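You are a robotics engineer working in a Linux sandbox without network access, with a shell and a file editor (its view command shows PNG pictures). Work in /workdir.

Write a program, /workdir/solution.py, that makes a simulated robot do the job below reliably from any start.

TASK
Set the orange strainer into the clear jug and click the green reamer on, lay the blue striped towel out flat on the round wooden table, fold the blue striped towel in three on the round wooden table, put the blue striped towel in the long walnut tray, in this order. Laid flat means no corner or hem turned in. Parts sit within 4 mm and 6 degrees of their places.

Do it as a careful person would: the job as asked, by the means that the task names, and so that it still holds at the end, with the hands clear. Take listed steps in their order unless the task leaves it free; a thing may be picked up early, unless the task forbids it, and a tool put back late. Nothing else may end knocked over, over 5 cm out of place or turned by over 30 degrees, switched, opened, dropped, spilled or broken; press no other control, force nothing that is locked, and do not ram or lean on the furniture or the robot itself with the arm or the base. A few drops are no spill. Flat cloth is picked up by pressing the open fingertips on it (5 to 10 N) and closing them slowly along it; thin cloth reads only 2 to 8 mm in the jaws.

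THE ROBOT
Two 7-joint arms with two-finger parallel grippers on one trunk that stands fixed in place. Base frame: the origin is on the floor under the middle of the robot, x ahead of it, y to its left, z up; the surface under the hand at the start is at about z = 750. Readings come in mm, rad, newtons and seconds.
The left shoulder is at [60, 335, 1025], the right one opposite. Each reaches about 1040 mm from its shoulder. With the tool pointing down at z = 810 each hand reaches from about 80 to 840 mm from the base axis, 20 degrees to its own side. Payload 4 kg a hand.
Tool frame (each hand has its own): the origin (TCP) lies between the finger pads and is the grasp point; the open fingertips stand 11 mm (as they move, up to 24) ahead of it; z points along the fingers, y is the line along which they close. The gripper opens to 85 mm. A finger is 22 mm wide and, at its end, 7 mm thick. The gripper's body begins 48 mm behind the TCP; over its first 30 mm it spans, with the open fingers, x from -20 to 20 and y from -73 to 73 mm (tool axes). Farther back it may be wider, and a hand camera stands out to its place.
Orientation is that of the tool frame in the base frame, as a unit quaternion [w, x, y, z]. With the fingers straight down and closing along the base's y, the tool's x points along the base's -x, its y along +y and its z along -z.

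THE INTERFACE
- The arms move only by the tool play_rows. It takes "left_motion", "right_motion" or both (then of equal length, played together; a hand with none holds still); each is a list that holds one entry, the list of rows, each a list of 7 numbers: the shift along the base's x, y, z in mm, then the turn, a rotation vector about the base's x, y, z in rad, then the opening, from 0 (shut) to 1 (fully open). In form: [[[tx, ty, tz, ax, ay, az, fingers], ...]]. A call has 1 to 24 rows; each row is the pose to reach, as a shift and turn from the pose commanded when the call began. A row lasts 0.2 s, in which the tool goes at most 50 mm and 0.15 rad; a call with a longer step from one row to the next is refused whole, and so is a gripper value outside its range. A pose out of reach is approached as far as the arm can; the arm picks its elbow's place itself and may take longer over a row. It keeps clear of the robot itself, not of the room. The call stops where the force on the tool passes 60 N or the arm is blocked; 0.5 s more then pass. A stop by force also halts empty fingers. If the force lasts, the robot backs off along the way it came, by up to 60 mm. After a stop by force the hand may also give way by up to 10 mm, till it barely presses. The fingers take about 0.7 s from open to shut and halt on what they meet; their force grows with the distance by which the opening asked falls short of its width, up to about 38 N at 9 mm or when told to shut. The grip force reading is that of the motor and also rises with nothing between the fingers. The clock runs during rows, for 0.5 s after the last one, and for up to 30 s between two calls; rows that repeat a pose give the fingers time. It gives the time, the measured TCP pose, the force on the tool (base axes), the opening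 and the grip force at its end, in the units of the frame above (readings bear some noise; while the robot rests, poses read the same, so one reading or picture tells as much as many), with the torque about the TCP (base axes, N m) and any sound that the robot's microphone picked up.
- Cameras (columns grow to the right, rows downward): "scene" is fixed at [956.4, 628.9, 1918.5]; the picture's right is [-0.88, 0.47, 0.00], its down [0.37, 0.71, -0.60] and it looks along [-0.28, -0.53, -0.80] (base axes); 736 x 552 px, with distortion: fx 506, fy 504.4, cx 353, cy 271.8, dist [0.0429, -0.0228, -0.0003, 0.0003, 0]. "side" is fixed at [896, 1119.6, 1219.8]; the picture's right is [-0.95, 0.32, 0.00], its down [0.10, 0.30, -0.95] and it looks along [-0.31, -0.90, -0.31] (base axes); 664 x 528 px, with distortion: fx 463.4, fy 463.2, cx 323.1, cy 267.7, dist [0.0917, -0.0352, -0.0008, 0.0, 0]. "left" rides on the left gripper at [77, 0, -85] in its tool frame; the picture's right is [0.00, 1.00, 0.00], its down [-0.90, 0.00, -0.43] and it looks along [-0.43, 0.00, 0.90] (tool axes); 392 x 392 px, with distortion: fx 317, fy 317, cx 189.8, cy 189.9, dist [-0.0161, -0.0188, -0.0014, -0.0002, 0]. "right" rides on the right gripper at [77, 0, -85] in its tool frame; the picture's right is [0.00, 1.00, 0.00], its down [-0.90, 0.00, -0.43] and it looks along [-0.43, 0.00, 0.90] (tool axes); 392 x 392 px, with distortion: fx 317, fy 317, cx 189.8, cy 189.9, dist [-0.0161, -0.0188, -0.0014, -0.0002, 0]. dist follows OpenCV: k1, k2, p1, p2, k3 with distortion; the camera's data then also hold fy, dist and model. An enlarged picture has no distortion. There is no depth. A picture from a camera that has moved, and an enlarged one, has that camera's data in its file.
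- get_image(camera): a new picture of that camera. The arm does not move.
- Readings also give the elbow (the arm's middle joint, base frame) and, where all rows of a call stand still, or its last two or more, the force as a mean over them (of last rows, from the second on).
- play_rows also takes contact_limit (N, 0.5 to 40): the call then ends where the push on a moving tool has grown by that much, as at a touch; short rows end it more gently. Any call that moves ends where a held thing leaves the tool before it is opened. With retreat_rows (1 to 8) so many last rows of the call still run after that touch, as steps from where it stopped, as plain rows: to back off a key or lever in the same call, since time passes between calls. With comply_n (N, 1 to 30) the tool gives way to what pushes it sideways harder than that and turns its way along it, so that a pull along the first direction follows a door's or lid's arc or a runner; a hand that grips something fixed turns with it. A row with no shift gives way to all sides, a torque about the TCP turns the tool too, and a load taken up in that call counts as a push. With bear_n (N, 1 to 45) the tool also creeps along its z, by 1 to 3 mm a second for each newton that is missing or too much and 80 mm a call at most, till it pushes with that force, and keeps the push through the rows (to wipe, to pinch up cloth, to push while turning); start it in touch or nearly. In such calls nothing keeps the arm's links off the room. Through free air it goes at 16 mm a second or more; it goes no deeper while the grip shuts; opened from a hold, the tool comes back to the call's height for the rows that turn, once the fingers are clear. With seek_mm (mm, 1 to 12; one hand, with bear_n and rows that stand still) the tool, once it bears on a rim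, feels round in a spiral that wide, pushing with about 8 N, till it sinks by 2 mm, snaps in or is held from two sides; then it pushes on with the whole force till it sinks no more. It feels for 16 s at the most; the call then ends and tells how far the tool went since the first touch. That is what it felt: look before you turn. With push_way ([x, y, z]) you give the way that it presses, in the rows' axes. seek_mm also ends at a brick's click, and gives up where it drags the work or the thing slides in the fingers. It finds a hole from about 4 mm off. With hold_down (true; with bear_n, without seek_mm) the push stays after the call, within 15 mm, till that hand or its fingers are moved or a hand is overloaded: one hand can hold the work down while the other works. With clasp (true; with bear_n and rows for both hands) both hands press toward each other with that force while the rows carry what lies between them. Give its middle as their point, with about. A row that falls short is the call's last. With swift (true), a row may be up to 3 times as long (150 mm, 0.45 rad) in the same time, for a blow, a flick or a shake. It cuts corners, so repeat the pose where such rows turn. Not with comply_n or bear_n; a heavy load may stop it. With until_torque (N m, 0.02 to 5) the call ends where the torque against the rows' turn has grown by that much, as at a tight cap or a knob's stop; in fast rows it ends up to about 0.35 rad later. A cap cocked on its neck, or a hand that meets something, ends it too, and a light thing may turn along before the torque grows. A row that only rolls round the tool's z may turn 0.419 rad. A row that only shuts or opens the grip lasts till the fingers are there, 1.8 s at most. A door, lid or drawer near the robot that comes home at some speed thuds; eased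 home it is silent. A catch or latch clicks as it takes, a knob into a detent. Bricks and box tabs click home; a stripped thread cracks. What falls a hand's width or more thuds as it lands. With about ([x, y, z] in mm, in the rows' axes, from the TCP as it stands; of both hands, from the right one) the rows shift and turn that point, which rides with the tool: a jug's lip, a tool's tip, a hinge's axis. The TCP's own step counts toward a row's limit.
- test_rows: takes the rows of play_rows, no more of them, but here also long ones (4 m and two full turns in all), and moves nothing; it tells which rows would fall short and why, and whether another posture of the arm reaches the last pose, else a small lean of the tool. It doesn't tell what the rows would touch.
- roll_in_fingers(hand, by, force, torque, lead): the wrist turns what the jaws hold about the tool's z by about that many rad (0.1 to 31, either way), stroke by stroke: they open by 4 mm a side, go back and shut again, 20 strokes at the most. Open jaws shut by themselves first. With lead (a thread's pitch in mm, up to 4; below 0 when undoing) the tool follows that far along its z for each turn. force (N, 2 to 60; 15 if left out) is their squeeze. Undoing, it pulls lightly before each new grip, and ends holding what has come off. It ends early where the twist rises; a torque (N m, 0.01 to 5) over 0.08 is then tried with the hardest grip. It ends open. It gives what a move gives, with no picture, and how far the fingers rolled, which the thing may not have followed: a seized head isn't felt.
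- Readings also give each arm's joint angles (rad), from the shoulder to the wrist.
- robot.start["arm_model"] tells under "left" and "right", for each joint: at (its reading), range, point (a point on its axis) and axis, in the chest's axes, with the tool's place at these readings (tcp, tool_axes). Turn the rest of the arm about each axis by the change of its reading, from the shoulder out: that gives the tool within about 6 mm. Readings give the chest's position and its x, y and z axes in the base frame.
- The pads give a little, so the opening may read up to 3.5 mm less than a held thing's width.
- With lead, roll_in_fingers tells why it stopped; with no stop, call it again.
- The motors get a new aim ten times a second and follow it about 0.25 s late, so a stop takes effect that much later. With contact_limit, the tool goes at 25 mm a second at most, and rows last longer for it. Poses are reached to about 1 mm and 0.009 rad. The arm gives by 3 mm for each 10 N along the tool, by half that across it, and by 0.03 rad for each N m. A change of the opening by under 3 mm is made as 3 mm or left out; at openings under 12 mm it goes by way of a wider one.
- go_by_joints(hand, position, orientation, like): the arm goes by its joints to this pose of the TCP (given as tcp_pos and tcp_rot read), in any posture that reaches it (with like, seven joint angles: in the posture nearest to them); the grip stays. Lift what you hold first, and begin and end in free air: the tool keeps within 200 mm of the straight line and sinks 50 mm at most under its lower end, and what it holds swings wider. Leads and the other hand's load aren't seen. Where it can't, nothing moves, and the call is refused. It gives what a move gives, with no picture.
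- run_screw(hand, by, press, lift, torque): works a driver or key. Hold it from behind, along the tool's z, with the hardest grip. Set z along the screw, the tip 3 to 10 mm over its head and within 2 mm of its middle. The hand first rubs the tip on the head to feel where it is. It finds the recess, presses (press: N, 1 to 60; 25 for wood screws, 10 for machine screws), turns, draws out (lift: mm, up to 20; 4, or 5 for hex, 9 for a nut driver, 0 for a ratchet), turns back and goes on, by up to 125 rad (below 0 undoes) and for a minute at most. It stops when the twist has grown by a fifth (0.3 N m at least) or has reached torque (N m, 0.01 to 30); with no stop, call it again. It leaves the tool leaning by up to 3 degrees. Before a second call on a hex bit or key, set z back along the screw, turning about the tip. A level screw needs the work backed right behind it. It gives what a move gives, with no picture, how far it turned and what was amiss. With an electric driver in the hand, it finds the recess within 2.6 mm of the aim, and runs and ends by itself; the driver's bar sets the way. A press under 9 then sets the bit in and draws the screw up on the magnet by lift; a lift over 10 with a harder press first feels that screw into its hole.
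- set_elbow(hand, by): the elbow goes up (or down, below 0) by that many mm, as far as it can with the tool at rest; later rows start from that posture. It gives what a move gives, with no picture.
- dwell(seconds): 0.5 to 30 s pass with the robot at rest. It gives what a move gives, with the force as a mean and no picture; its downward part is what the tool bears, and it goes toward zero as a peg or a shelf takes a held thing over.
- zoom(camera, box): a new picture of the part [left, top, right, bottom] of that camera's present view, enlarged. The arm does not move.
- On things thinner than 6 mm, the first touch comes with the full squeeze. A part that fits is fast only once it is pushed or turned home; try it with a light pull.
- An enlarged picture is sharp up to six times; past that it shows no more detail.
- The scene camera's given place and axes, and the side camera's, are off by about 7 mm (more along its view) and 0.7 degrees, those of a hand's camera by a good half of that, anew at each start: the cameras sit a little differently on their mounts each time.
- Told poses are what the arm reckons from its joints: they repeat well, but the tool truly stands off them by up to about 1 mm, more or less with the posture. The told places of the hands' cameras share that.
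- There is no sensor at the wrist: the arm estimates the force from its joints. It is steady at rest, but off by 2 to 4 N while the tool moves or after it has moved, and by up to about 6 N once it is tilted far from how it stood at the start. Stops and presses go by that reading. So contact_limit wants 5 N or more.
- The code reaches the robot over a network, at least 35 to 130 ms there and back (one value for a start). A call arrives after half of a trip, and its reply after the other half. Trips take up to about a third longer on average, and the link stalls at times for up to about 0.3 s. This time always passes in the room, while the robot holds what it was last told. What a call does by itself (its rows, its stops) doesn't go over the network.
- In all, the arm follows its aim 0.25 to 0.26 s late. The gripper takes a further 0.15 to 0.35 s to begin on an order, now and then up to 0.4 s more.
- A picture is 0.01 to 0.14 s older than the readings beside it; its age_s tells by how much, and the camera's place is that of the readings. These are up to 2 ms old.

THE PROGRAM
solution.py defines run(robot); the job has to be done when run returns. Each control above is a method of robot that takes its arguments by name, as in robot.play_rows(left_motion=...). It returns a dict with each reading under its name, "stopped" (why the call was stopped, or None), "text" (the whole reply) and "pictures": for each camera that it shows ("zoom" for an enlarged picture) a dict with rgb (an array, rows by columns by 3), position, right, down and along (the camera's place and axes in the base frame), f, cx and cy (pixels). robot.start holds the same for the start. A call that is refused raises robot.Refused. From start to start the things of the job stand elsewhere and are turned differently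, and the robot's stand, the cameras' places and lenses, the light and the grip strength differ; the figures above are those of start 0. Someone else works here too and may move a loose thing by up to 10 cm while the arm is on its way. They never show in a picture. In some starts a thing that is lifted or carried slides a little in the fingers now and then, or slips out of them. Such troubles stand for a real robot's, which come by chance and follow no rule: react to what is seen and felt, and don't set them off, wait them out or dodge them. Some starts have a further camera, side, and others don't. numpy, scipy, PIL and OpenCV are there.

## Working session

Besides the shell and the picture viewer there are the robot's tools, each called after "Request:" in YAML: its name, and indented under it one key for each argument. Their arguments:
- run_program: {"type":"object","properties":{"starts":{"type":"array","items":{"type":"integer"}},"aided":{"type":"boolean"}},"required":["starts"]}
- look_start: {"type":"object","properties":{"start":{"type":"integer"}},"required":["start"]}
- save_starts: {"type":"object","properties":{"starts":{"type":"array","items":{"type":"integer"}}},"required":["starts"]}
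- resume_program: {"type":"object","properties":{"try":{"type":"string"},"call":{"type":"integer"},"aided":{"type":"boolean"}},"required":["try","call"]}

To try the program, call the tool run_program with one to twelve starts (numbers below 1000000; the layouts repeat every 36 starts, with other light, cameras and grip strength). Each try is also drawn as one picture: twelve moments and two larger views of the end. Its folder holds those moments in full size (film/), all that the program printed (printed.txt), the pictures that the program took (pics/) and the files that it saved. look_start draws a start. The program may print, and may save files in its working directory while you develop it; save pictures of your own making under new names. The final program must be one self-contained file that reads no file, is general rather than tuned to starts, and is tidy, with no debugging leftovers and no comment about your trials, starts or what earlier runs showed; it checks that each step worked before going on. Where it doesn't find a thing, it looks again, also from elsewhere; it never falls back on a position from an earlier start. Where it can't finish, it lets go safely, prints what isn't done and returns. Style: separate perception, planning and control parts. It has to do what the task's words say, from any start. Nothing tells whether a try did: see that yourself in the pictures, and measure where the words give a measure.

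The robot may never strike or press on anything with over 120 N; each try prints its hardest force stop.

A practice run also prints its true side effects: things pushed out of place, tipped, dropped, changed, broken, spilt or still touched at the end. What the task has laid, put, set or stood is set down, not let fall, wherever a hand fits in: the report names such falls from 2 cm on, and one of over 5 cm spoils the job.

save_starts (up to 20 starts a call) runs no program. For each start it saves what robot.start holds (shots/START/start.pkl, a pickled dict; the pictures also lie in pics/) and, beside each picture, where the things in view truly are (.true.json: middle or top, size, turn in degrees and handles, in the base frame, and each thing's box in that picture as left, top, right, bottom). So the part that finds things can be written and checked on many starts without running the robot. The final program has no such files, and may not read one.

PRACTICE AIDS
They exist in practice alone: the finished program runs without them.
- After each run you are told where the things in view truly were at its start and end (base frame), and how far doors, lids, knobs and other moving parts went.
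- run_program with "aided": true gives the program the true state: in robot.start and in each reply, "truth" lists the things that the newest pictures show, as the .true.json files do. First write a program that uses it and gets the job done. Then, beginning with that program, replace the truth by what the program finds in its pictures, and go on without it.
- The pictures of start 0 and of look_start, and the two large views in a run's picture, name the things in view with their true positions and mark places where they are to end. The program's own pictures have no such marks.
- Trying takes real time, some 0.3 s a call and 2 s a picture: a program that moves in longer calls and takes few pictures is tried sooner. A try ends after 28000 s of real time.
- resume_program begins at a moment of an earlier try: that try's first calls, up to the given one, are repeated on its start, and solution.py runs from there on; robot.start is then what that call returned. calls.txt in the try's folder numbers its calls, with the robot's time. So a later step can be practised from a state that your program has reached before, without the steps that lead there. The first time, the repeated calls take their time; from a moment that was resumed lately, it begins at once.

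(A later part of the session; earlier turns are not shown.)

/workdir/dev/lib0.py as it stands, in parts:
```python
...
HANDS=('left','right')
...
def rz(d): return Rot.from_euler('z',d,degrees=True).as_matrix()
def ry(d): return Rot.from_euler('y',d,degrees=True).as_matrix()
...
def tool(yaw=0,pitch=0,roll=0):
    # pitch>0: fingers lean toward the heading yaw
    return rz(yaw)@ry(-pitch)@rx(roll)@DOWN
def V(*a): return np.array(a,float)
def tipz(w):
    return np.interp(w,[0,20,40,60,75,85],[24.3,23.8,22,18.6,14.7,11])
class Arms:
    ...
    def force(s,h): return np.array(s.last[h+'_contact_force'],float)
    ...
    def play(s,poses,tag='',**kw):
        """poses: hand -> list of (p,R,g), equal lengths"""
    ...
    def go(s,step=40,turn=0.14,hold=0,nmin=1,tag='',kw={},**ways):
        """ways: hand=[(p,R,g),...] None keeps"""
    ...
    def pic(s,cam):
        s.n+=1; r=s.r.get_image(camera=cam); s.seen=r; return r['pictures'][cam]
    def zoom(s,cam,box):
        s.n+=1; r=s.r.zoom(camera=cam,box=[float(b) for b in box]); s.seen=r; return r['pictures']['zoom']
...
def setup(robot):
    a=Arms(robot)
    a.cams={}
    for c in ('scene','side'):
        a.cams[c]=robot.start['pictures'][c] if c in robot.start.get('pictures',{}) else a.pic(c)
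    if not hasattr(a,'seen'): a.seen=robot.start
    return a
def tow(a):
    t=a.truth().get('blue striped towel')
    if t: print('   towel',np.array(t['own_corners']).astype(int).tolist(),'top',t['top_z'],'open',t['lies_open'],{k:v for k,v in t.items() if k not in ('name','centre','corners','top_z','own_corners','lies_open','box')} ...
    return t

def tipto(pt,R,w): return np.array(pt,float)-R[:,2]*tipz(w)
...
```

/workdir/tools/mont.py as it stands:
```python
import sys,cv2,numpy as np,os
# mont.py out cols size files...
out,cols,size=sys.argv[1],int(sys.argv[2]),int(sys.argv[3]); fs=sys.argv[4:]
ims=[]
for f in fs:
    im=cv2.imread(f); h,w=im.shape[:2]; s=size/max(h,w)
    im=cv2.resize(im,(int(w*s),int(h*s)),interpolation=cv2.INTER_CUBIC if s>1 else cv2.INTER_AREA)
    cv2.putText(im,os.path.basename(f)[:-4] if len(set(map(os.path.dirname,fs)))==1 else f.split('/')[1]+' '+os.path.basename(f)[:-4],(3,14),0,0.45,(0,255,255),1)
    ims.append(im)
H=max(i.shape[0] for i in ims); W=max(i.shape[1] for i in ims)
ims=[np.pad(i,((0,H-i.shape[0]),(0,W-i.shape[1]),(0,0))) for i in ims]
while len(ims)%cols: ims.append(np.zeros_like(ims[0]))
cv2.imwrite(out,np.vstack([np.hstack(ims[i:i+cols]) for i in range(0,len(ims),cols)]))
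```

View /workdir/view/m.png

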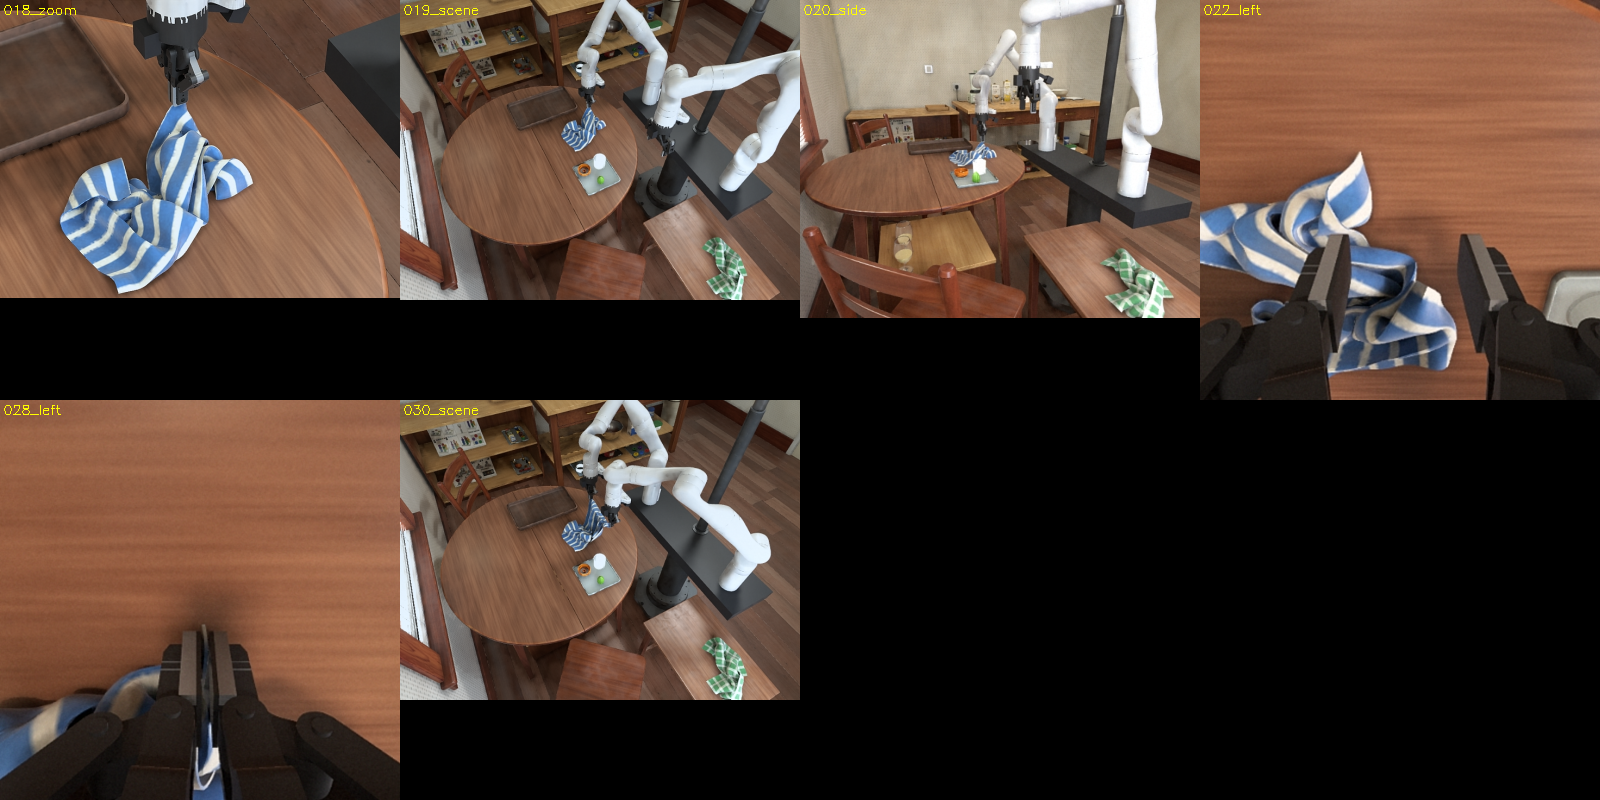

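```bash
cd /workdir; tail -5 runs/008_start0/calls.txt
cat > dev/e2.py <<'E'
def run(robot):
    a=setup(robot); t=tow(a); c=np.array(t['own_corners'])
    a.g['left']=a.g['right']=0
    RL=tool(-20,50); RR=tool(0,50)
    a.go(left=(tipto((480,-150,1250),RL,0),RL),right=(tipto((480,-390,1250),RR,0),RR),step=30,tag='lift')
    a.pic('scene'); a.pic('side'); tow(a)
    for k in range(8):
        ok=a.go(left=(a.p['left']+[0,6,0],),right=(a.p['right']+[0,-6,0],),step=4,hold=2,tag='stretch')
        a.zoom('side',[150,50,450,290]); tow(a)
        if abs(a.force('left')[1]-a.force('right')[1])>7: break
    a.pic('scene'); a.pic('left'); a.pic('right')
E
cat dev/lib0.py dev/e2.py > solution.py
```

```text
22 31.9 s play_rows
23 31.9 s get_image
24 34.1 s play_rows
25 34.1 s get_image
26 37.4 s play_rows
```

Request:
resume_program:
  try: "008_start0"
  call: 25
  aided: true

```text
start 0: the program ran to its end; ended at 49 s after 23 calls; force stops 0; side effects: glass cloth is still touched; picture: runs/009_start0/film.png
truly, at the start (base frame, mm): press jug middle [566.0, -41.0, 784.0], turned -90.0 degrees; press strainer middle [651.0, -41.0, 767.0], turned -90.0 degrees; reamer middle [606.0, 44.0, 776.0], turned -90.0 degrees; blue striped towel middle [536.0, -268.0, 770.0], its own corners [[426.0, -225.0, 756.0], [435.0, -333.0, 753.0], [564.0, -295.0, 780.0], [633.0, -205.0, 751.0]], 24% lying open; round wooden table top [783.0, -281.0, 750.0], turned -90.0 degrees; long walnut tray inside top [671.0, -556.0, 755.0], turned -90.0 degrees; press tray middle [606.0, -1.0, 756.0], turned -90.0 degrees
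truly, at the end (base frame, mm): press jug middle [566.0, -41.0, 784.0], turned -90.0 degrees; press strainer middle [651.0, -41.0, 767.0], turned -90.0 degrees; reamer middle [606.0, 44.0, 776.0], turned -90.0 degrees; blue striped towel middle [490.0, -120.0, 1061.0], its own corners [[473.0, -99.0, 1240.0], [444.0, -134.0, 1038.0], [493.0, -144.0, 814.0], [465.0, -90.0, 928.0]], 10% lying open; round wooden table top [783.0, -281.0, 750.0], turned -90.0 degrees; long walnut tray inside top [671.0, -556.0, 755.0], turned -90.0 degrees
```

```bash
cd /workdir; R=$(ls -d runs/* | tail -1); cut -c1-400 $R/log.txt; python3 tools/mont.py view/m.png 4 400 $(ls $R/pics/*.png | tail -8)
```

```text
   towel [[427, -158, 870], [430, -380, 879], [557, -294, 777], [633, -205, 753]] top 899.0 open 0.31 {}
  2   37.5 lift | l [ 462.4 -144.4 1265.7] F[-1.9  0.  -2.5] w1.9 g38 | r [ 462.4 -389.7 1265.3] F[-1.4 -0.3 -3. ] w1.6 g17
   towel [[473, -148, 1241], [473, -389, 1244], [496, -253, 833], [441, -123, 939]] top 1291.0 open 0.11 {}
  5   39.0 stretch | l [ 462.1 -138.2 1265.9] F[-1.8 -0.7 -1.6] w1.9 g38 | r [ 462.  -395.5 1265.4] F[-0.7  1.3 -2.2] w1.6 g17
   towel [[473, -142, 1241], [473, -395, 1244], [497, -259, 833], [465, -154, 935]] top 1291.0 open 0.1 {}
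  7   40.4 stretch | l [ 462.7 -132.4 1265.8] F[-2.3 -1.4 -1. ] w1.9 g38 | r [ 462.2 -401.4 1265.3] F[-1.2  2.9 -2.1] w1.6 g18
   towel [[473, -136, 1241], [473, -401, 1244], [505, -277, 841], [458, -147, 936]] top 1292.0 open 0.11 {}
  9   41.6 stretch | l [ 462.7 -125.4 1265.2] F[-1.9  0.5 -1.4] w1.9 g37 | r [ 461.8 -408.  1265.3] F[-0.5  0.7 -2.5] w0.0 g4 stopped in row 4 (right hand): the held thing left the tool; the commanded pose is now the measured one
   towel [[473, -129, 1240], [433, -130, 1042], [497, -46, 828], [462, -14, 949]] top 1289.0 open 0.1 {}
 11   43.1 stretch | l [ 462.3 -119.6 1265.3] F[-2.6 -0.7 -1.5] w1.9 g38 | r [ 461.8 -414.3 1265.2] F[-1.2  1.  -2.5] w0.0 g4
   towel [[473, -124, 1240], [439, -173, 1039], [500, -164, 814], [466, -116, 927]] top 1290.0 open 0.1 {}
 13   44.5 stretch | l [ 462.4 -113.7 1265.1] F[-2.5  1.1 -1.2] w1.9 g38 | r [ 462.  -420.1 1265. ] F[ 0.   0.6 -2.3] w0.0 g4
   towel [[473, -118, 1240], [447, -157, 1037], [495, -181, 816], [468, -120, 927]] top 1289.0 open 0.09 {}
 15   45.9 stretch | l [ 462.8 -107.4 1265.7] F[-1.9  1.   0. ] w1.9 g38 | r [ 461.9 -426.1 1265.3] F[-0.1  0.9 -1.5] w0.0 g3
   towel [[473, -111, 1241], [442, -144, 1038], [481, -142, 814], [458, -90, 930]] top 1290.0 open 0.1 {}
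 17   47.5 stretch | l [ 462.6 -101.7 1265.6] F[-1.5  0.5 -1. ] w1.9 g38 | r [ 462.3 -431.9 1265.4] F[-0.8  0.1 -1.3] w0.0 g4
   towel [[473, -106, 1240], [445, -142, 1038], [493, -148, 814], [465, -94, 928]] top 1290.0 open 0.09 {}
 19   48.9 stretch | l [ 462.9  -94.7 1265.1] F[-2.2 -0.3 -0.7] w1.9 g38 | r [ 461.8 -437.5 1265. ] F[-0.7  0.5 -1.7] w0.0 g4
   towel [[473, -99, 1240], [447, -133, 1037], [495, -144, 814], [467, -90, 928]] top 1289.0 open 0.09 {}
```

View /workdir/view/m.png

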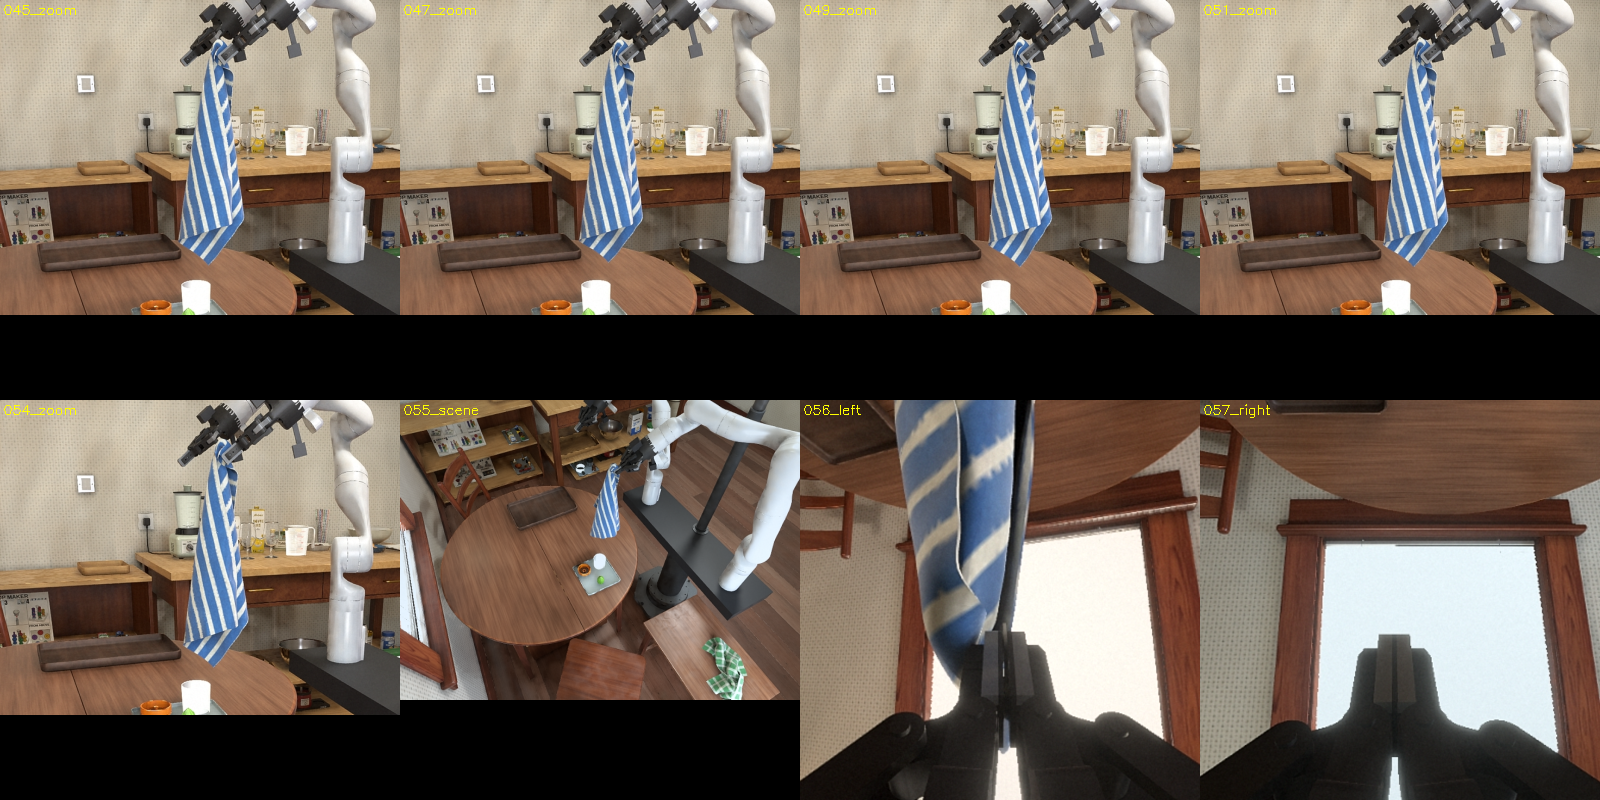

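```bash
cd /workdir; R=$(ls -d runs/* | tail -1); ls $R/pics/*.png | xargs -n1 basename | tr '\n' ' '; python3 tools/mont.py view/m.png 3 560 $(ls $R/pics/*.png | sed -n '4p;6p;7p')
```

```text
032_scene.png 033_side.png 035_scene.png 036_side.png 038_zoom.png 040_zoom.png 042_zoom.png 045_zoom.png 047_zoom.png 049_zoom.png 051_zoom.png 054_zoom.png 055_scene.png 056_left.png 057_right.png 
```

View /workdir/view/m.png

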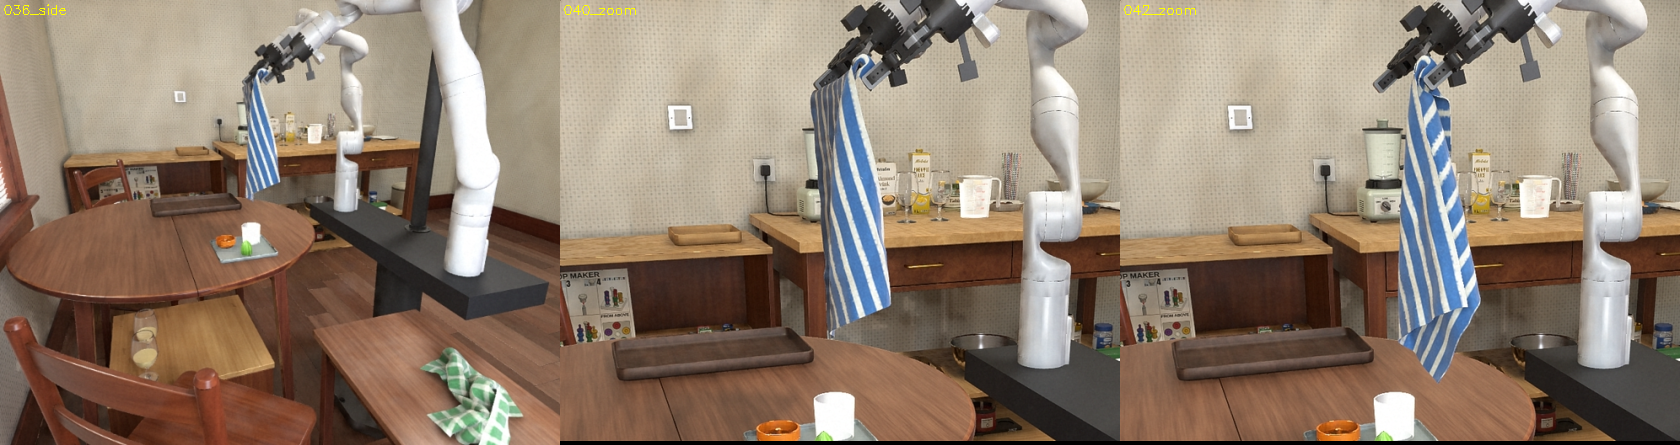

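```bash
cd /workdir; cat >> dev/lib0.py <<'E'
SH={'left':V(60,335,1025),'right':V(60,-335,1025)}
FACE=np.diag([1.,-1,-1])
TIP=24.
def face(head=0,tilt=0): return rz(head)@ry(-tilt)@FACE
def posture_ok(h,tcp,z,dmax=700,bend=108):
    W=tcp-309.6*z; d=W-SH[h]; n=np.linalg.norm(d)
    if n>dmax or n<270: return False
    u=d/n; up=V(0,0,1)-u*u[2]; up/=np.linalg.norm(up)
    x=(n*n+421**2-314.4**2)/(2*n); E=u*x+up*np.sqrt(421**2-x*x)
    f=(d-E)/314.4
    return np.degrees(np.arccos(np.clip(f@z,-1,1)))<bend
def lean(h,tip,head,tmin=0):
    for t in range(tmin,91,1):
        R=face(head,t)
        if posture_ok(h,np.array(tip)-TIP*R[:,2],R[:,2]): return t
    raise RuntimeError('no lean %s %s %s'%(h,tip,head))
def P(h,tip,head,g=None,tilt=None,tmin=0):
    R=face(head,lean(h,tip,head,tmin) if tilt is None else tilt)
    return (np.array(tip,float)-TIP*R[:,2],R,g)
def tip(a,h): return a.p[h]+TIP*a.R[h][:,2]
def heading(a,h):
    y=a.R[h][:,1]; return np.degrees(np.arctan2(y[0],-y[1]))
def flip(a):
    a.go(left=[(None,tool(k)) for k in (60,120,180)],right=[(None,tool(-k)) for k in (60,120,180)],tag='flip')
def line(h,p0,p1,h0,h1,n,g=None):
    return [P(h,np.array(p0)+(np.array(p1)-np.array(p0))*k/n,h0+(h1-h0)*k/n,g) for k in range(1,n+1)]
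def pinch(a,h,pt,head,w=30,press=2.5,table=750,shot=False):
    t=lean(h,V(pt[0],pt[1],table+60),head); R=face(head,t)
    edge=11*np.sin(np.radians(t))
    at=lambda z,wd:V(pt[0],pt[1],table+z+edge)-R[:,2]*tipz(wd)
    a.go(**{h:[(V(a.p[h][0],a.p[h][1],max(a.p[h][2],at(70,w)[2])),),(at(70,w),R,w/85),(at(10,w),)]},tag='above t=%d'%t)
    a.go(**{h:(at(-6,w),)},step=3,kw=dict(contact_limit=5),tag='touch')
    if shot: a.pic(h)
    a.go(**{h:(a.p[h]-[0,0,press],)},tag='press')
    p=a.p[h].copy()
    L=[(p+R[:,2]*(tipz(w)-tipz(x)),R,x/85) for x in list(np.linspace(w,13,6)[1:])+[0,0,0,0]]
    a.play({h:L},tag='close')
    if shot: a.pic(h)
def release(a,hands,w=30,up=60):
    a.go(**{h:(None,None,w/85) for h in hands},hold=1,tag='open')
    a.go(**{h:(a.p[h]+[0,0,up],) for h in hands},step=20,tag='up')
def inward(c,i,d=14):
    v=np.array(c).mean(0)-c[i]; v[2]=0
    return c[i]+v/np.linalg.norm(v)*d
E
cat > dev/e3.py <<'E'
def run(robot):
    a=setup(robot); t=tow(a); c=np.array(t['own_corners'])
    flip(a)
    pinch(a,'right',c[1]+[10,5,0],-20,shot=True)
    a.go(right=P('right',(420,-370,790),-20),step=20)
    a.pic('scene'); tow(a)
    a.go(left=P('left',(600,-170,900),-45))
    pinch(a,'left',c[3]+[-8,-8,0],-45,shot=True)
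    a.go(left=P('left',(640,-170,800),-45),step=20)
    a.pic('scene'); tow(a)
    a.go(left=line('left',tip(a,'left'),(500,-30,1060),-45,-20,4),right=line('right',tip(a,'right'),(500,-500,1060),-20,0,4),step=25)
    a.pic('scene'); a.pic('side'); tow(a)
    a.go(left=P('left',(500,-10,1060),-20),right=P('right',(500,-520,1060),0),step=5,hold=2)
    a.pic('scene'); a.pic('side'); tow(a)
    a.go(left=line('left',tip(a,'left'),(500,-10,1010),-20,-20,1)+line('left',(500,-10,1010),(680,-10,880),-20,-20,4),right=line('right',tip(a,'right'),(500,-520,1010),0,0,1)+line('right',(500,-520,1010),(680,-520,880),0,0,4),step=20)
    a.pic('scene'); a.pic('side'); tow(a)
E
cat dev/lib0.py dev/e3.py > solution.py
cat > tools/last.sh <<'E'
#!/bin/bash
# last.sh cols size [sed-selection]
cd /workdir; R=$(ls -d runs/* | tail -1); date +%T; cut -c1-${W:-250} $R/log.txt
python3 tools/mont.py view/m.png $1 $2 $(ls $R/pics/*.png | grep -v /000_ | sed -n "${3:-p}")
E
chmod +x tools/last.sh
```

```text
(no output)
```

Request:
run_program:
  starts: [0]
  aided: true

```text
start 0: the program ran to its end; ended at 47 s after 27 calls; force stops 0; side effects: glass cloth is still touched; picture: runs/010_start0/film.png
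truly, at the start (base frame, mm): press jug middle [566.0, -41.0, 784.0], turned -90.0 degrees; press strainer middle [651.0, -41.0, 767.0], turned -90.0 degrees; reamer middle [606.0, 44.0, 776.0], turned -90.0 degrees; blue striped towel middle [536.0, -268.0, 770.0], its own corners [[426.0, -225.0, 756.0], [435.0, -333.0, 753.0], [564.0, -295.0, 780.0], [633.0, -205.0, 751.0]], 24% lying open; round wooden table top [783.0, -281.0, 750.0], turned -90.0 degrees; long walnut tray inside top [671.0, -556.0, 755.0], turned -90.0 degrees; press tray middle [606.0, -1.0, 756.0], turned -90.0 degrees
truly, at the end (base frame, mm): press jug middle [566.0, -41.0, 784.0], turned -90.0 degrees; press strainer middle [651.0, -41.0, 767.0], turned -90.0 degrees; reamer middle [606.0, 44.0, 776.0], turned -90.0 degrees; blue striped towel middle [661.0, -248.0, 827.0], its own corners [[515.0, -357.0, 751.0], [670.0, -521.0, 884.0], [636.0, -139.0, 753.0], [690.0, 7.0, 830.0]], 38% lying open; round wooden table top [783.0, -281.0, 750.0], turned -90.0 degrees; long walnut tray inside top [671.0, -556.0, 755.0], turned -90.0 degrees; long walnut tray middle [671.0, -556.0, 762.0], turned -90.0 degrees; press tray middle [606.0, -1.0, 756.0], turned -90.0 degrees
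```

```bash
/workdir/tools/last.sh 4 440
```

```text
14:08:29
   towel [[426, -225, 756], [435, -333, 753], [564, -295, 780], [633, -205, 751]] top 817.0 open 0.24 {}
  1    5.4 flip | l [ 430.8  161.5 1069.6] F[-2.  -1.   0.3] w85.1 g0 | r [ 432.8 -154.4 1095.4] F[-0.1  0.2 -0.9] w85.1 g0
  2    8.1 above t=0 | r [ 445.  -328.6  782.7] F[-0.1 -0.4  0.4] w29.6 g0
  3    9.9 touch | r [ 445.6 -327.6  774.7] F[ 0.1  0.3 -0.1] w29.6 g0 stopped in row 6 (right hand): CONTACT
  5   10.7 press | r [ 445.7 -327.5  774.4] F[-0.5  1.   5.2] w29.6 g0
  6   23.2 close | r [ 445.5 -327.7  775.1] F[-1.   1.2  4.3] w1.9 g6
  8   24.6  | r [ 419.3 -369.7  813.8] F[ 0.6  0.6 -2.3] w1.9 g6
   towel [[421, -228, 751], [411, -366, 793], [564, -295, 780], [633, -205, 751]] top 804.0 open 0.27 {}
 10   27.2  | l [ 595.8 -166.9  923.1] F[-0.7 -0.2  0.6] w85.1 g0
 11   29.1 above t=17 | l [ 620.5 -208.8  785.3] F[-0.1  0.7  0.2] w29.6 g0
 12   30.8 touch | l [ 620.3 -208.9  777.9] F[0.4 0.1 0.9] w29.6 g0 stopped in row 6 (left hand): CONTACT
 14   31.6 press | l [ 620.1 -208.8  777.6] F[-1.1  0.9  3.5] w29.6 g0
 15   34.9 close | l [ 620.  -208.   778.2] F[-1.8 -0.5  2.9] w1.6 g38
 17   36.4  | l [ 635.3 -165.6  822.7] F[-1.5 -0.7  0.4] w1.6 g38
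   towel [[421, -228, 751], [410, -367, 793], [581, -280, 784], [652, -169, 754]] top 804.0 open 0.3 {}
 19   40.2  | l [ 500.4  -29.1 1083. ] F[-0.2 -2.8 -1.2] w1.3 g38 | r [ 499.5 -500.6 1083.5] F[-1.1 -0.1 -3.1] w1.9 g6
   towel [[471, -376, 806], [489, -501, 1063], [534, -124, 858], [511, 4, 1021]] top 1063.0 open 0.21 {}
 22   42.0  | l [ 500.    -9.2 1083.5] F[-1.  -3.1 -1.2] w1.3 g38 | r [ 499.  -519.6 1083.7] F[ 0.3  3.5 -2. ] w1.9 g7
   towel [[466, -359, 828], [489, -520, 1064], [523, -139, 882], [508, 14, 1013]] top 1067.0 open 0.22 {}
 25   46.5  | l [677.3  -8.9 903. ] F[-1.2 -3.  -0.6] w1.3 g38 | r [ 679.3 -521.   904.5] F[-0.5  2.7 -2.8] w1.9 g7
   towel [[515, -357, 751], [670, -521, 884], [636, -139, 753], [690, 7, 829]] top 888.0 open 0.38 {}
```

View /workdir/view/m.png

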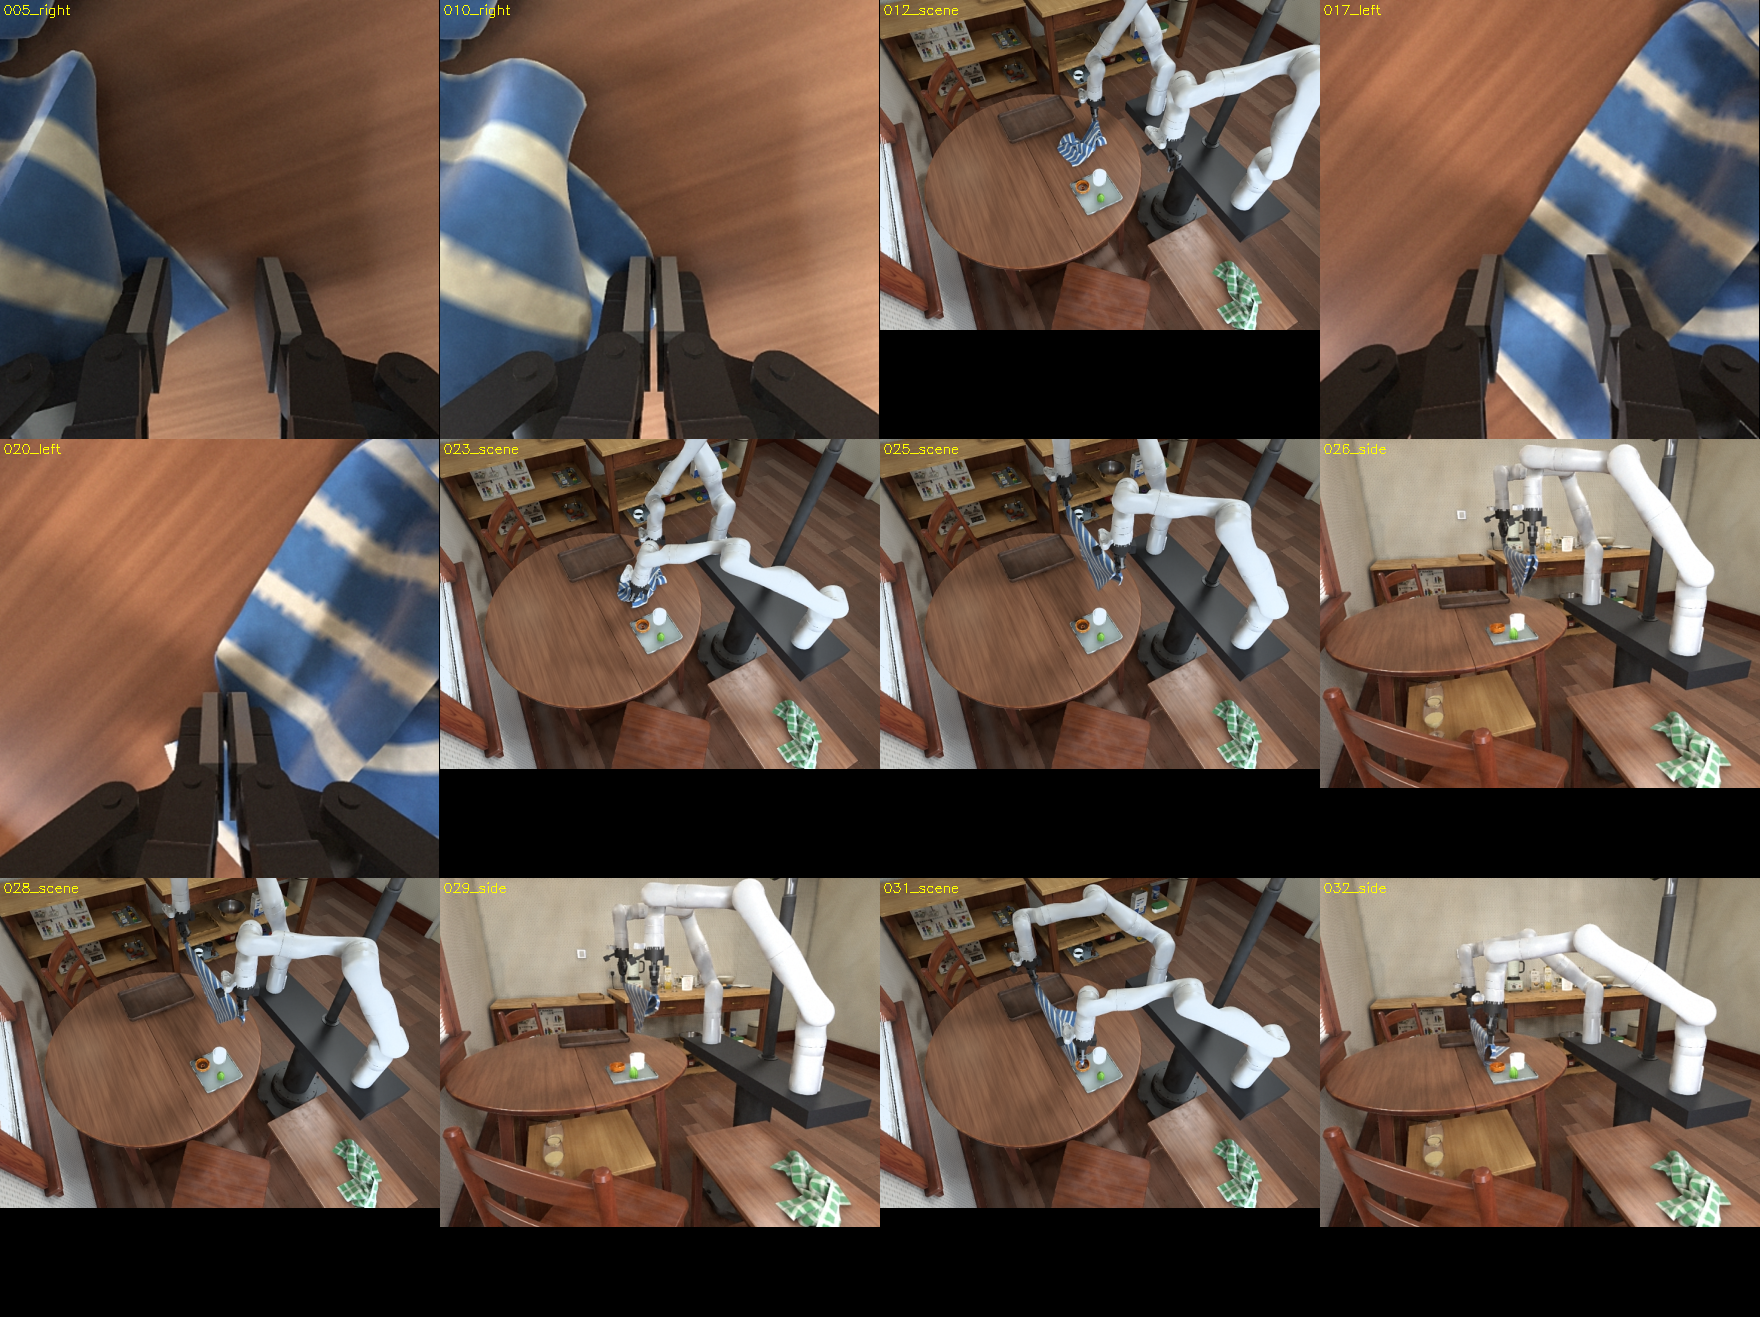

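```bash
cd /workdir; cat >> dev/lib0.py <<'E'
def lines(a,pts,heads,n,**kw):
    ways={}
    for h in pts:
        p=tip(a,h); h0=heading(a,h); L=[]
        for q,hd in zip(pts[h],heads[h]):
            L+=line(h,p,q,h0,hd,n); p=np.array(q,float); h0=hd
        ways[h]=L
    return a.go(**ways,**kw)
def look(a,pt,h='right',z=1080,tilt=25,park=True):
    o='left' if h=='right' else 'right'
    R=face(0,tilt); cam=R@V(77,0,-85)
    w={h:(V(pt[0],pt[1],z+85)-cam,R,1)}
    if park: w[o]=P(o,(380,250 if o=='left' else -550,1000),0)
    a.go(**w,tag='look'); p=a.pic(h); t=tow(a)
    return np.array(t['own_corners'])
E
cat > dev/e3.py <<'E'
def run(robot):
    a=setup(robot); t=tow(a); a.g['left']=a.g['right']=0
    lines(a,dict(left=[(740,-15,1030),(660,-15,960),(400,-15,765)],right=[(740,-520,1030),(660,-520,960),(400,-520,765)]),dict(left=[-20]*3,right=[0]*3),3,step=20)
    a.pic('scene'); tow(a)
    release(a,HANDS,up=100)
    c=look(a,(520,-270))
    pinch(a,'right',inward(c,1),-20,shot=True)
    a.go(right=(a.p['right']+[0,0,20],),step=20)
    a.go(left=P('left',(600,-200,900),-45))
    pinch(a,'left',inward(c,0),-45,shot=True)
    a.pic('scene'); tow(a)
    lines(a,dict(left=[(560,-250,950),(420,-135,1230)],right=[(400,-450,950),(420,-403,1230)]),dict(left=[-30,-20],right=[-10,0]),4,step=25)
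    a.pic('scene'); a.pic('side'); tow(a)
E
cat dev/lib0.py dev/e3.py > solution.py
```

```text
(no output)
```

Request:
resume_program:
  try: "010_start0"
  call: 24
  aided: true

```text
start 0: the program ran to its end; ended at 99 s after 26 calls; force stops 0; side effects: glass cloth is still touched; picture: runs/011_start0/film.png
truly, at the start (base frame, mm): press jug middle [566.0, -41.0, 784.0], turned -90.0 degrees; press strainer middle [651.0, -41.0, 767.0], turned -90.0 degrees; reamer middle [606.0, 44.0, 776.0], turned -90.0 degrees; blue striped towel middle [536.0, -268.0, 770.0], its own corners [[426.0, -225.0, 756.0], [435.0, -333.0, 753.0], [564.0, -295.0, 780.0], [633.0, -205.0, 751.0]], 24% lying open; round wooden table top [783.0, -281.0, 750.0], turned -90.0 degrees; long walnut tray inside top [671.0, -556.0, 755.0], turned -90.0 degrees; press tray middle [606.0, -1.0, 756.0], turned -90.0 degrees
truly, at the end (base frame, mm): press jug middle [566.0, -41.0, 784.0], turned -90.0 degrees; press strainer middle [651.0, -41.0, 767.0], turned -90.0 degrees; reamer middle [606.0, 44.0, 776.0], turned -90.0 degrees; blue striped towel middle [409.0, -349.0, 815.0], its own corners [[379.0, -416.0, 756.0], [392.0, -434.0, 1049.0], [551.0, -308.0, 751.0], [416.0, -121.0, 754.0]], 31% lying open; round wooden table top [783.0, -281.0, 750.0], turned -90.0 degrees; long walnut tray inside top [671.0, -556.0, 755.0], turned -90.0 degrees; press tray middle [606.0, -1.0, 756.0], turned -90.0 degrees; long walnut tray middle [671.0, -556.0, 762.0], turned -90.0 degrees
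```

```bash
/workdir/tools/last.sh 4 420 '4,$p'
```

```text
14:15:19
   towel [[467, -359, 828], [489, -520, 1064], [524, -139, 882], [508, 14, 1013]] top 1067.0 open 0.22 {}
  2   47.6  | l [586.7 -15.1 929.6] F[ 0.  -1.7  1. ] w1.3 g38 | r [ 587.8 -520.5  930.2] F[0.3 0.2 0.1] w1.9 g6
  3   50.8  | l [399.5 -15.  788.6] F[-0.1 -2.5  0.2] w1.3 g38 | r [ 399.7 -520.6  789.2] F[ 0.3  1.6 -0.6] w1.9 g6
   towel [[606, -365, 751], [390, -522, 769], [582, -138, 751], [426, 18, 753]] top 781.0 open 0.57 {}
  5   52.4 open | l [399.5 -15.  788.7] F[-0.9 -0.5  1.8] w30.1 g0 | r [ 400.1 -520.6  789.1] F[ 0.9  1.  -0.8] w30.1 g0
  6   54.0 up | l [399.7 -14.4 889. ] F[-1.4 -0.4 -0.4] w30.1 g0 | r [ 400.4 -520.7  889.5] F[ 0.4 -0.1 -2.3] w30.1 g0
  7   56.9 look | r [ 486.8 -271.5 1055.7] F[-0.6  1.2 -2.2] w85.1 g0 | l [ 380.2  249.3 1024.1] F[-0.5 -0.6 -0.1] w30.1 g0
   towel [[608, -374, 751], [392, -524, 772], [574, -141, 751], [376, -8, 754]] top 774.0 open 0.56 {}
  9   60.6 above t=0 | r [ 397.4 -511.6  783.6] F[ 0.1 -0.2 -0.7] w30.1 g0
 10   62.2 touch | r [ 397.3 -511.5  775.9] F[ 0.  -0.1 -0.2] w30.1 g0 stopped in row 5 (right hand): CONTACT
 12   63.0 press | r [ 397.4 -511.6  775.5] F[-1.2  0.1  4.2] w30.1 g1
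 13   75.8 close | r [ 398.5 -511.   776.2] F[-0.8 -0.1  4. ] w3.5 g5
 15   77.1  | r [ 397.3 -511.6  794.1] F[ 0.8  0.8 -2.7] w1.6 g38
 16   81.1  | l [ 596.  -194.6  924.7] F[-1.5  0.1 -0.7] w30.1 g0
 17   84.0 above t=35 | l [ 588.5 -355.3  784.4] F[-3.3  0.6  0.4] w30.1 g0
 18   86.0 touch | l [ 588.3 -356.   775.5] F[-2.3 -1.1  2.3] w30.1 g0 stopped in row 6 (left hand): CONTACT
 20   86.8 press | l [ 588.5 -355.2  775.4] F[-3.1  0.   4.4] w30.1 g1
 21   95.0 close | l [ 587.7 -355.1  776.6] F[-1.9  0.4  3. ] w1.9 g5
   towel [[611, -379, 751], [383, -507, 786], [573, -145, 751], [370, -19, 754]] top 786.0 open 0.53 {}
 24   99.3  | l [ 511.3 -211.5 1057.3] F[-1.3 -1.1  0. ] w0.0 g31 | r [ 406.2 -435.4 1057.4] F[-1.2  0.2 -2. ] w1.6 g38 stopped in row 17 (left hand): the held thing left the tool; the commanded pose is now the measured one
   towel [[387, -410, 757], [392, -434, 1049], [551, -308, 751], [416, -121, 754]] top 1049.0 open 0.31 {}
```

View /workdir/view/m.png

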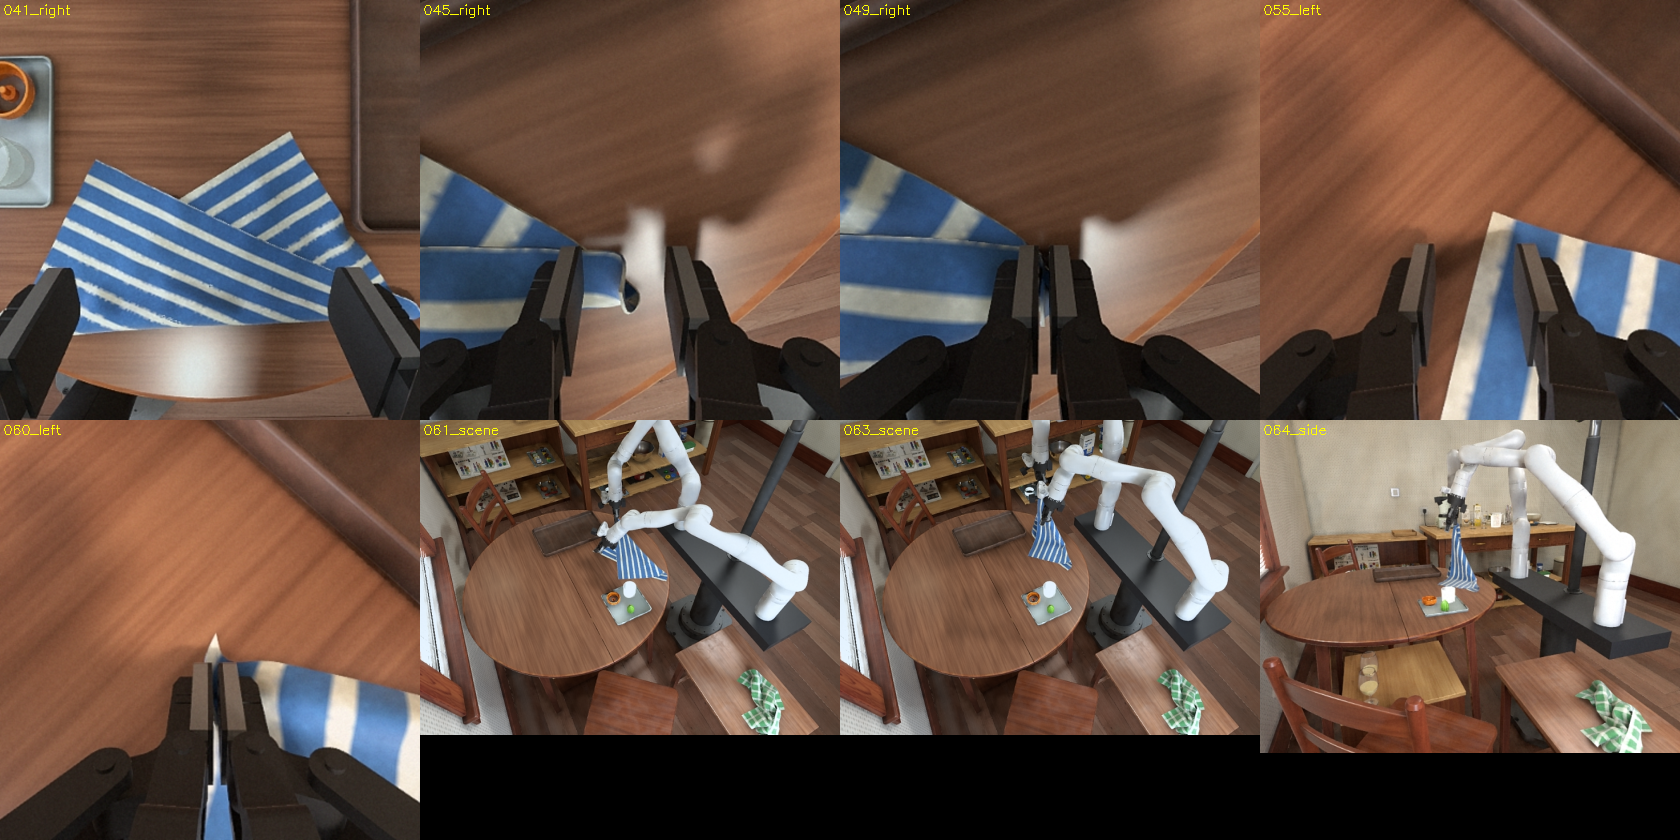

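```bash
cd /workdir; sed -n 30,33p runs/011_start0/calls.txt; cat > dev/e4.py <<'E'
def run(robot):
    a=setup(robot); t=tow(a); c=np.array(t['own_corners'])
    h='right'
    for mode in ['one','two','bear','ramp']:
        pt=inward(c,0,20); w=30; head=0; table=750
        t=lean(h,V(pt[0],pt[1],table+60),head); R=face(head,t)
        at=lambda z,wd:V(pt[0],pt[1],table+z)-R[:,2]*tipz(wd)
        a.go(**{h:[(at(40,w),R,w/85),(at(5,w),)]},tag='above t=%d '%t+mode)
        a.go(**{h:(at(-3.5,w),)},step=5,tag='press')
        p=a.p[h].copy()
        if mode=='one': a.play({h:[(p,R,0)]},tag='close')
        if mode=='two': a.play({h:[(p,R,15/85),(p,R,0)]},tag='close')
        if mode=='bear': a.play({h:[(p,R,20/85),(p,R,10/85),(p,R,0)]},tag='close',bear_n=6)
        if mode=='ramp': a.play({h:[(p+[0,0,1.2*(k%2)],R,x/85) for k,x in enumerate([24,18,12,6,0,0,0,0])]},tag='close')
        a.go(**{h:(a.p[h]+[0,0,30],)},step=15,tag='lift')
        a.pic(h); tow(a)
        a.go(**{h:(a.p[h]-[0,0,26],)},step=15,tag='down')
        a.go(**{h:(None,None,w/85)},tag='open')
        a.go(**{h:(a.p[h]+[0,0,50],)},step=25,tag='up')
        a.pic(h); c=np.array(tow(a)['own_corners'])
E
cat dev/lib0.py dev/e4.py > solution.py
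```

```text
30 54.0 s play_rows
31 56.9 s play_rows
32 56.9 s get_image
33 60.6 s play_rows
```

Request:
resume_program:
  try: "011_start0"
  call: 32
  aided: true

```text
start 0: the program ran to its end; ended at 97 s after 38 calls; force stops 0; side effects: none; picture: runs/012_start0/film.png
truly, at the start (base frame, mm): press jug middle [566.0, -41.0, 784.0], turned -90.0 degrees; press strainer middle [651.0, -41.0, 767.0], turned -90.0 degrees; reamer middle [606.0, 44.0, 776.0], turned -90.0 degrees; blue striped towel middle [536.0, -268.0, 770.0], its own corners [[426.0, -225.0, 756.0], [435.0, -333.0, 753.0], [564.0, -295.0, 780.0], [633.0, -205.0, 751.0]], 24% lying open; round wooden table top [783.0, -281.0, 750.0], turned -90.0 degrees; long walnut tray inside top [671.0, -556.0, 755.0], turned -90.0 degrees; press tray middle [606.0, -1.0, 756.0], turned -90.0 degrees
truly, at the end (base frame, mm): press jug middle [566.0, -41.0, 784.0], turned -90.0 degrees; press strainer middle [651.0, -41.0, 767.0], turned -90.0 degrees; reamer middle [606.0, 44.0, 776.0], turned -90.0 degrees; blue striped towel middle [450.0, -266.0, 755.0], its own corners [[617.0, -370.0, 751.0], [408.0, -522.0, 772.0], [577.0, -143.0, 751.0], [381.0, -10.0, 754.0]], 55% lying open; round wooden table top [783.0, -281.0, 750.0], turned -90.0 degrees; long walnut tray inside top [671.0, -556.0, 755.0], turned -90.0 degrees; long walnut tray middle [671.0, -556.0, 762.0], turned -90.0 degrees; press tray middle [606.0, -1.0, 756.0], turned -90.0 degrees
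```

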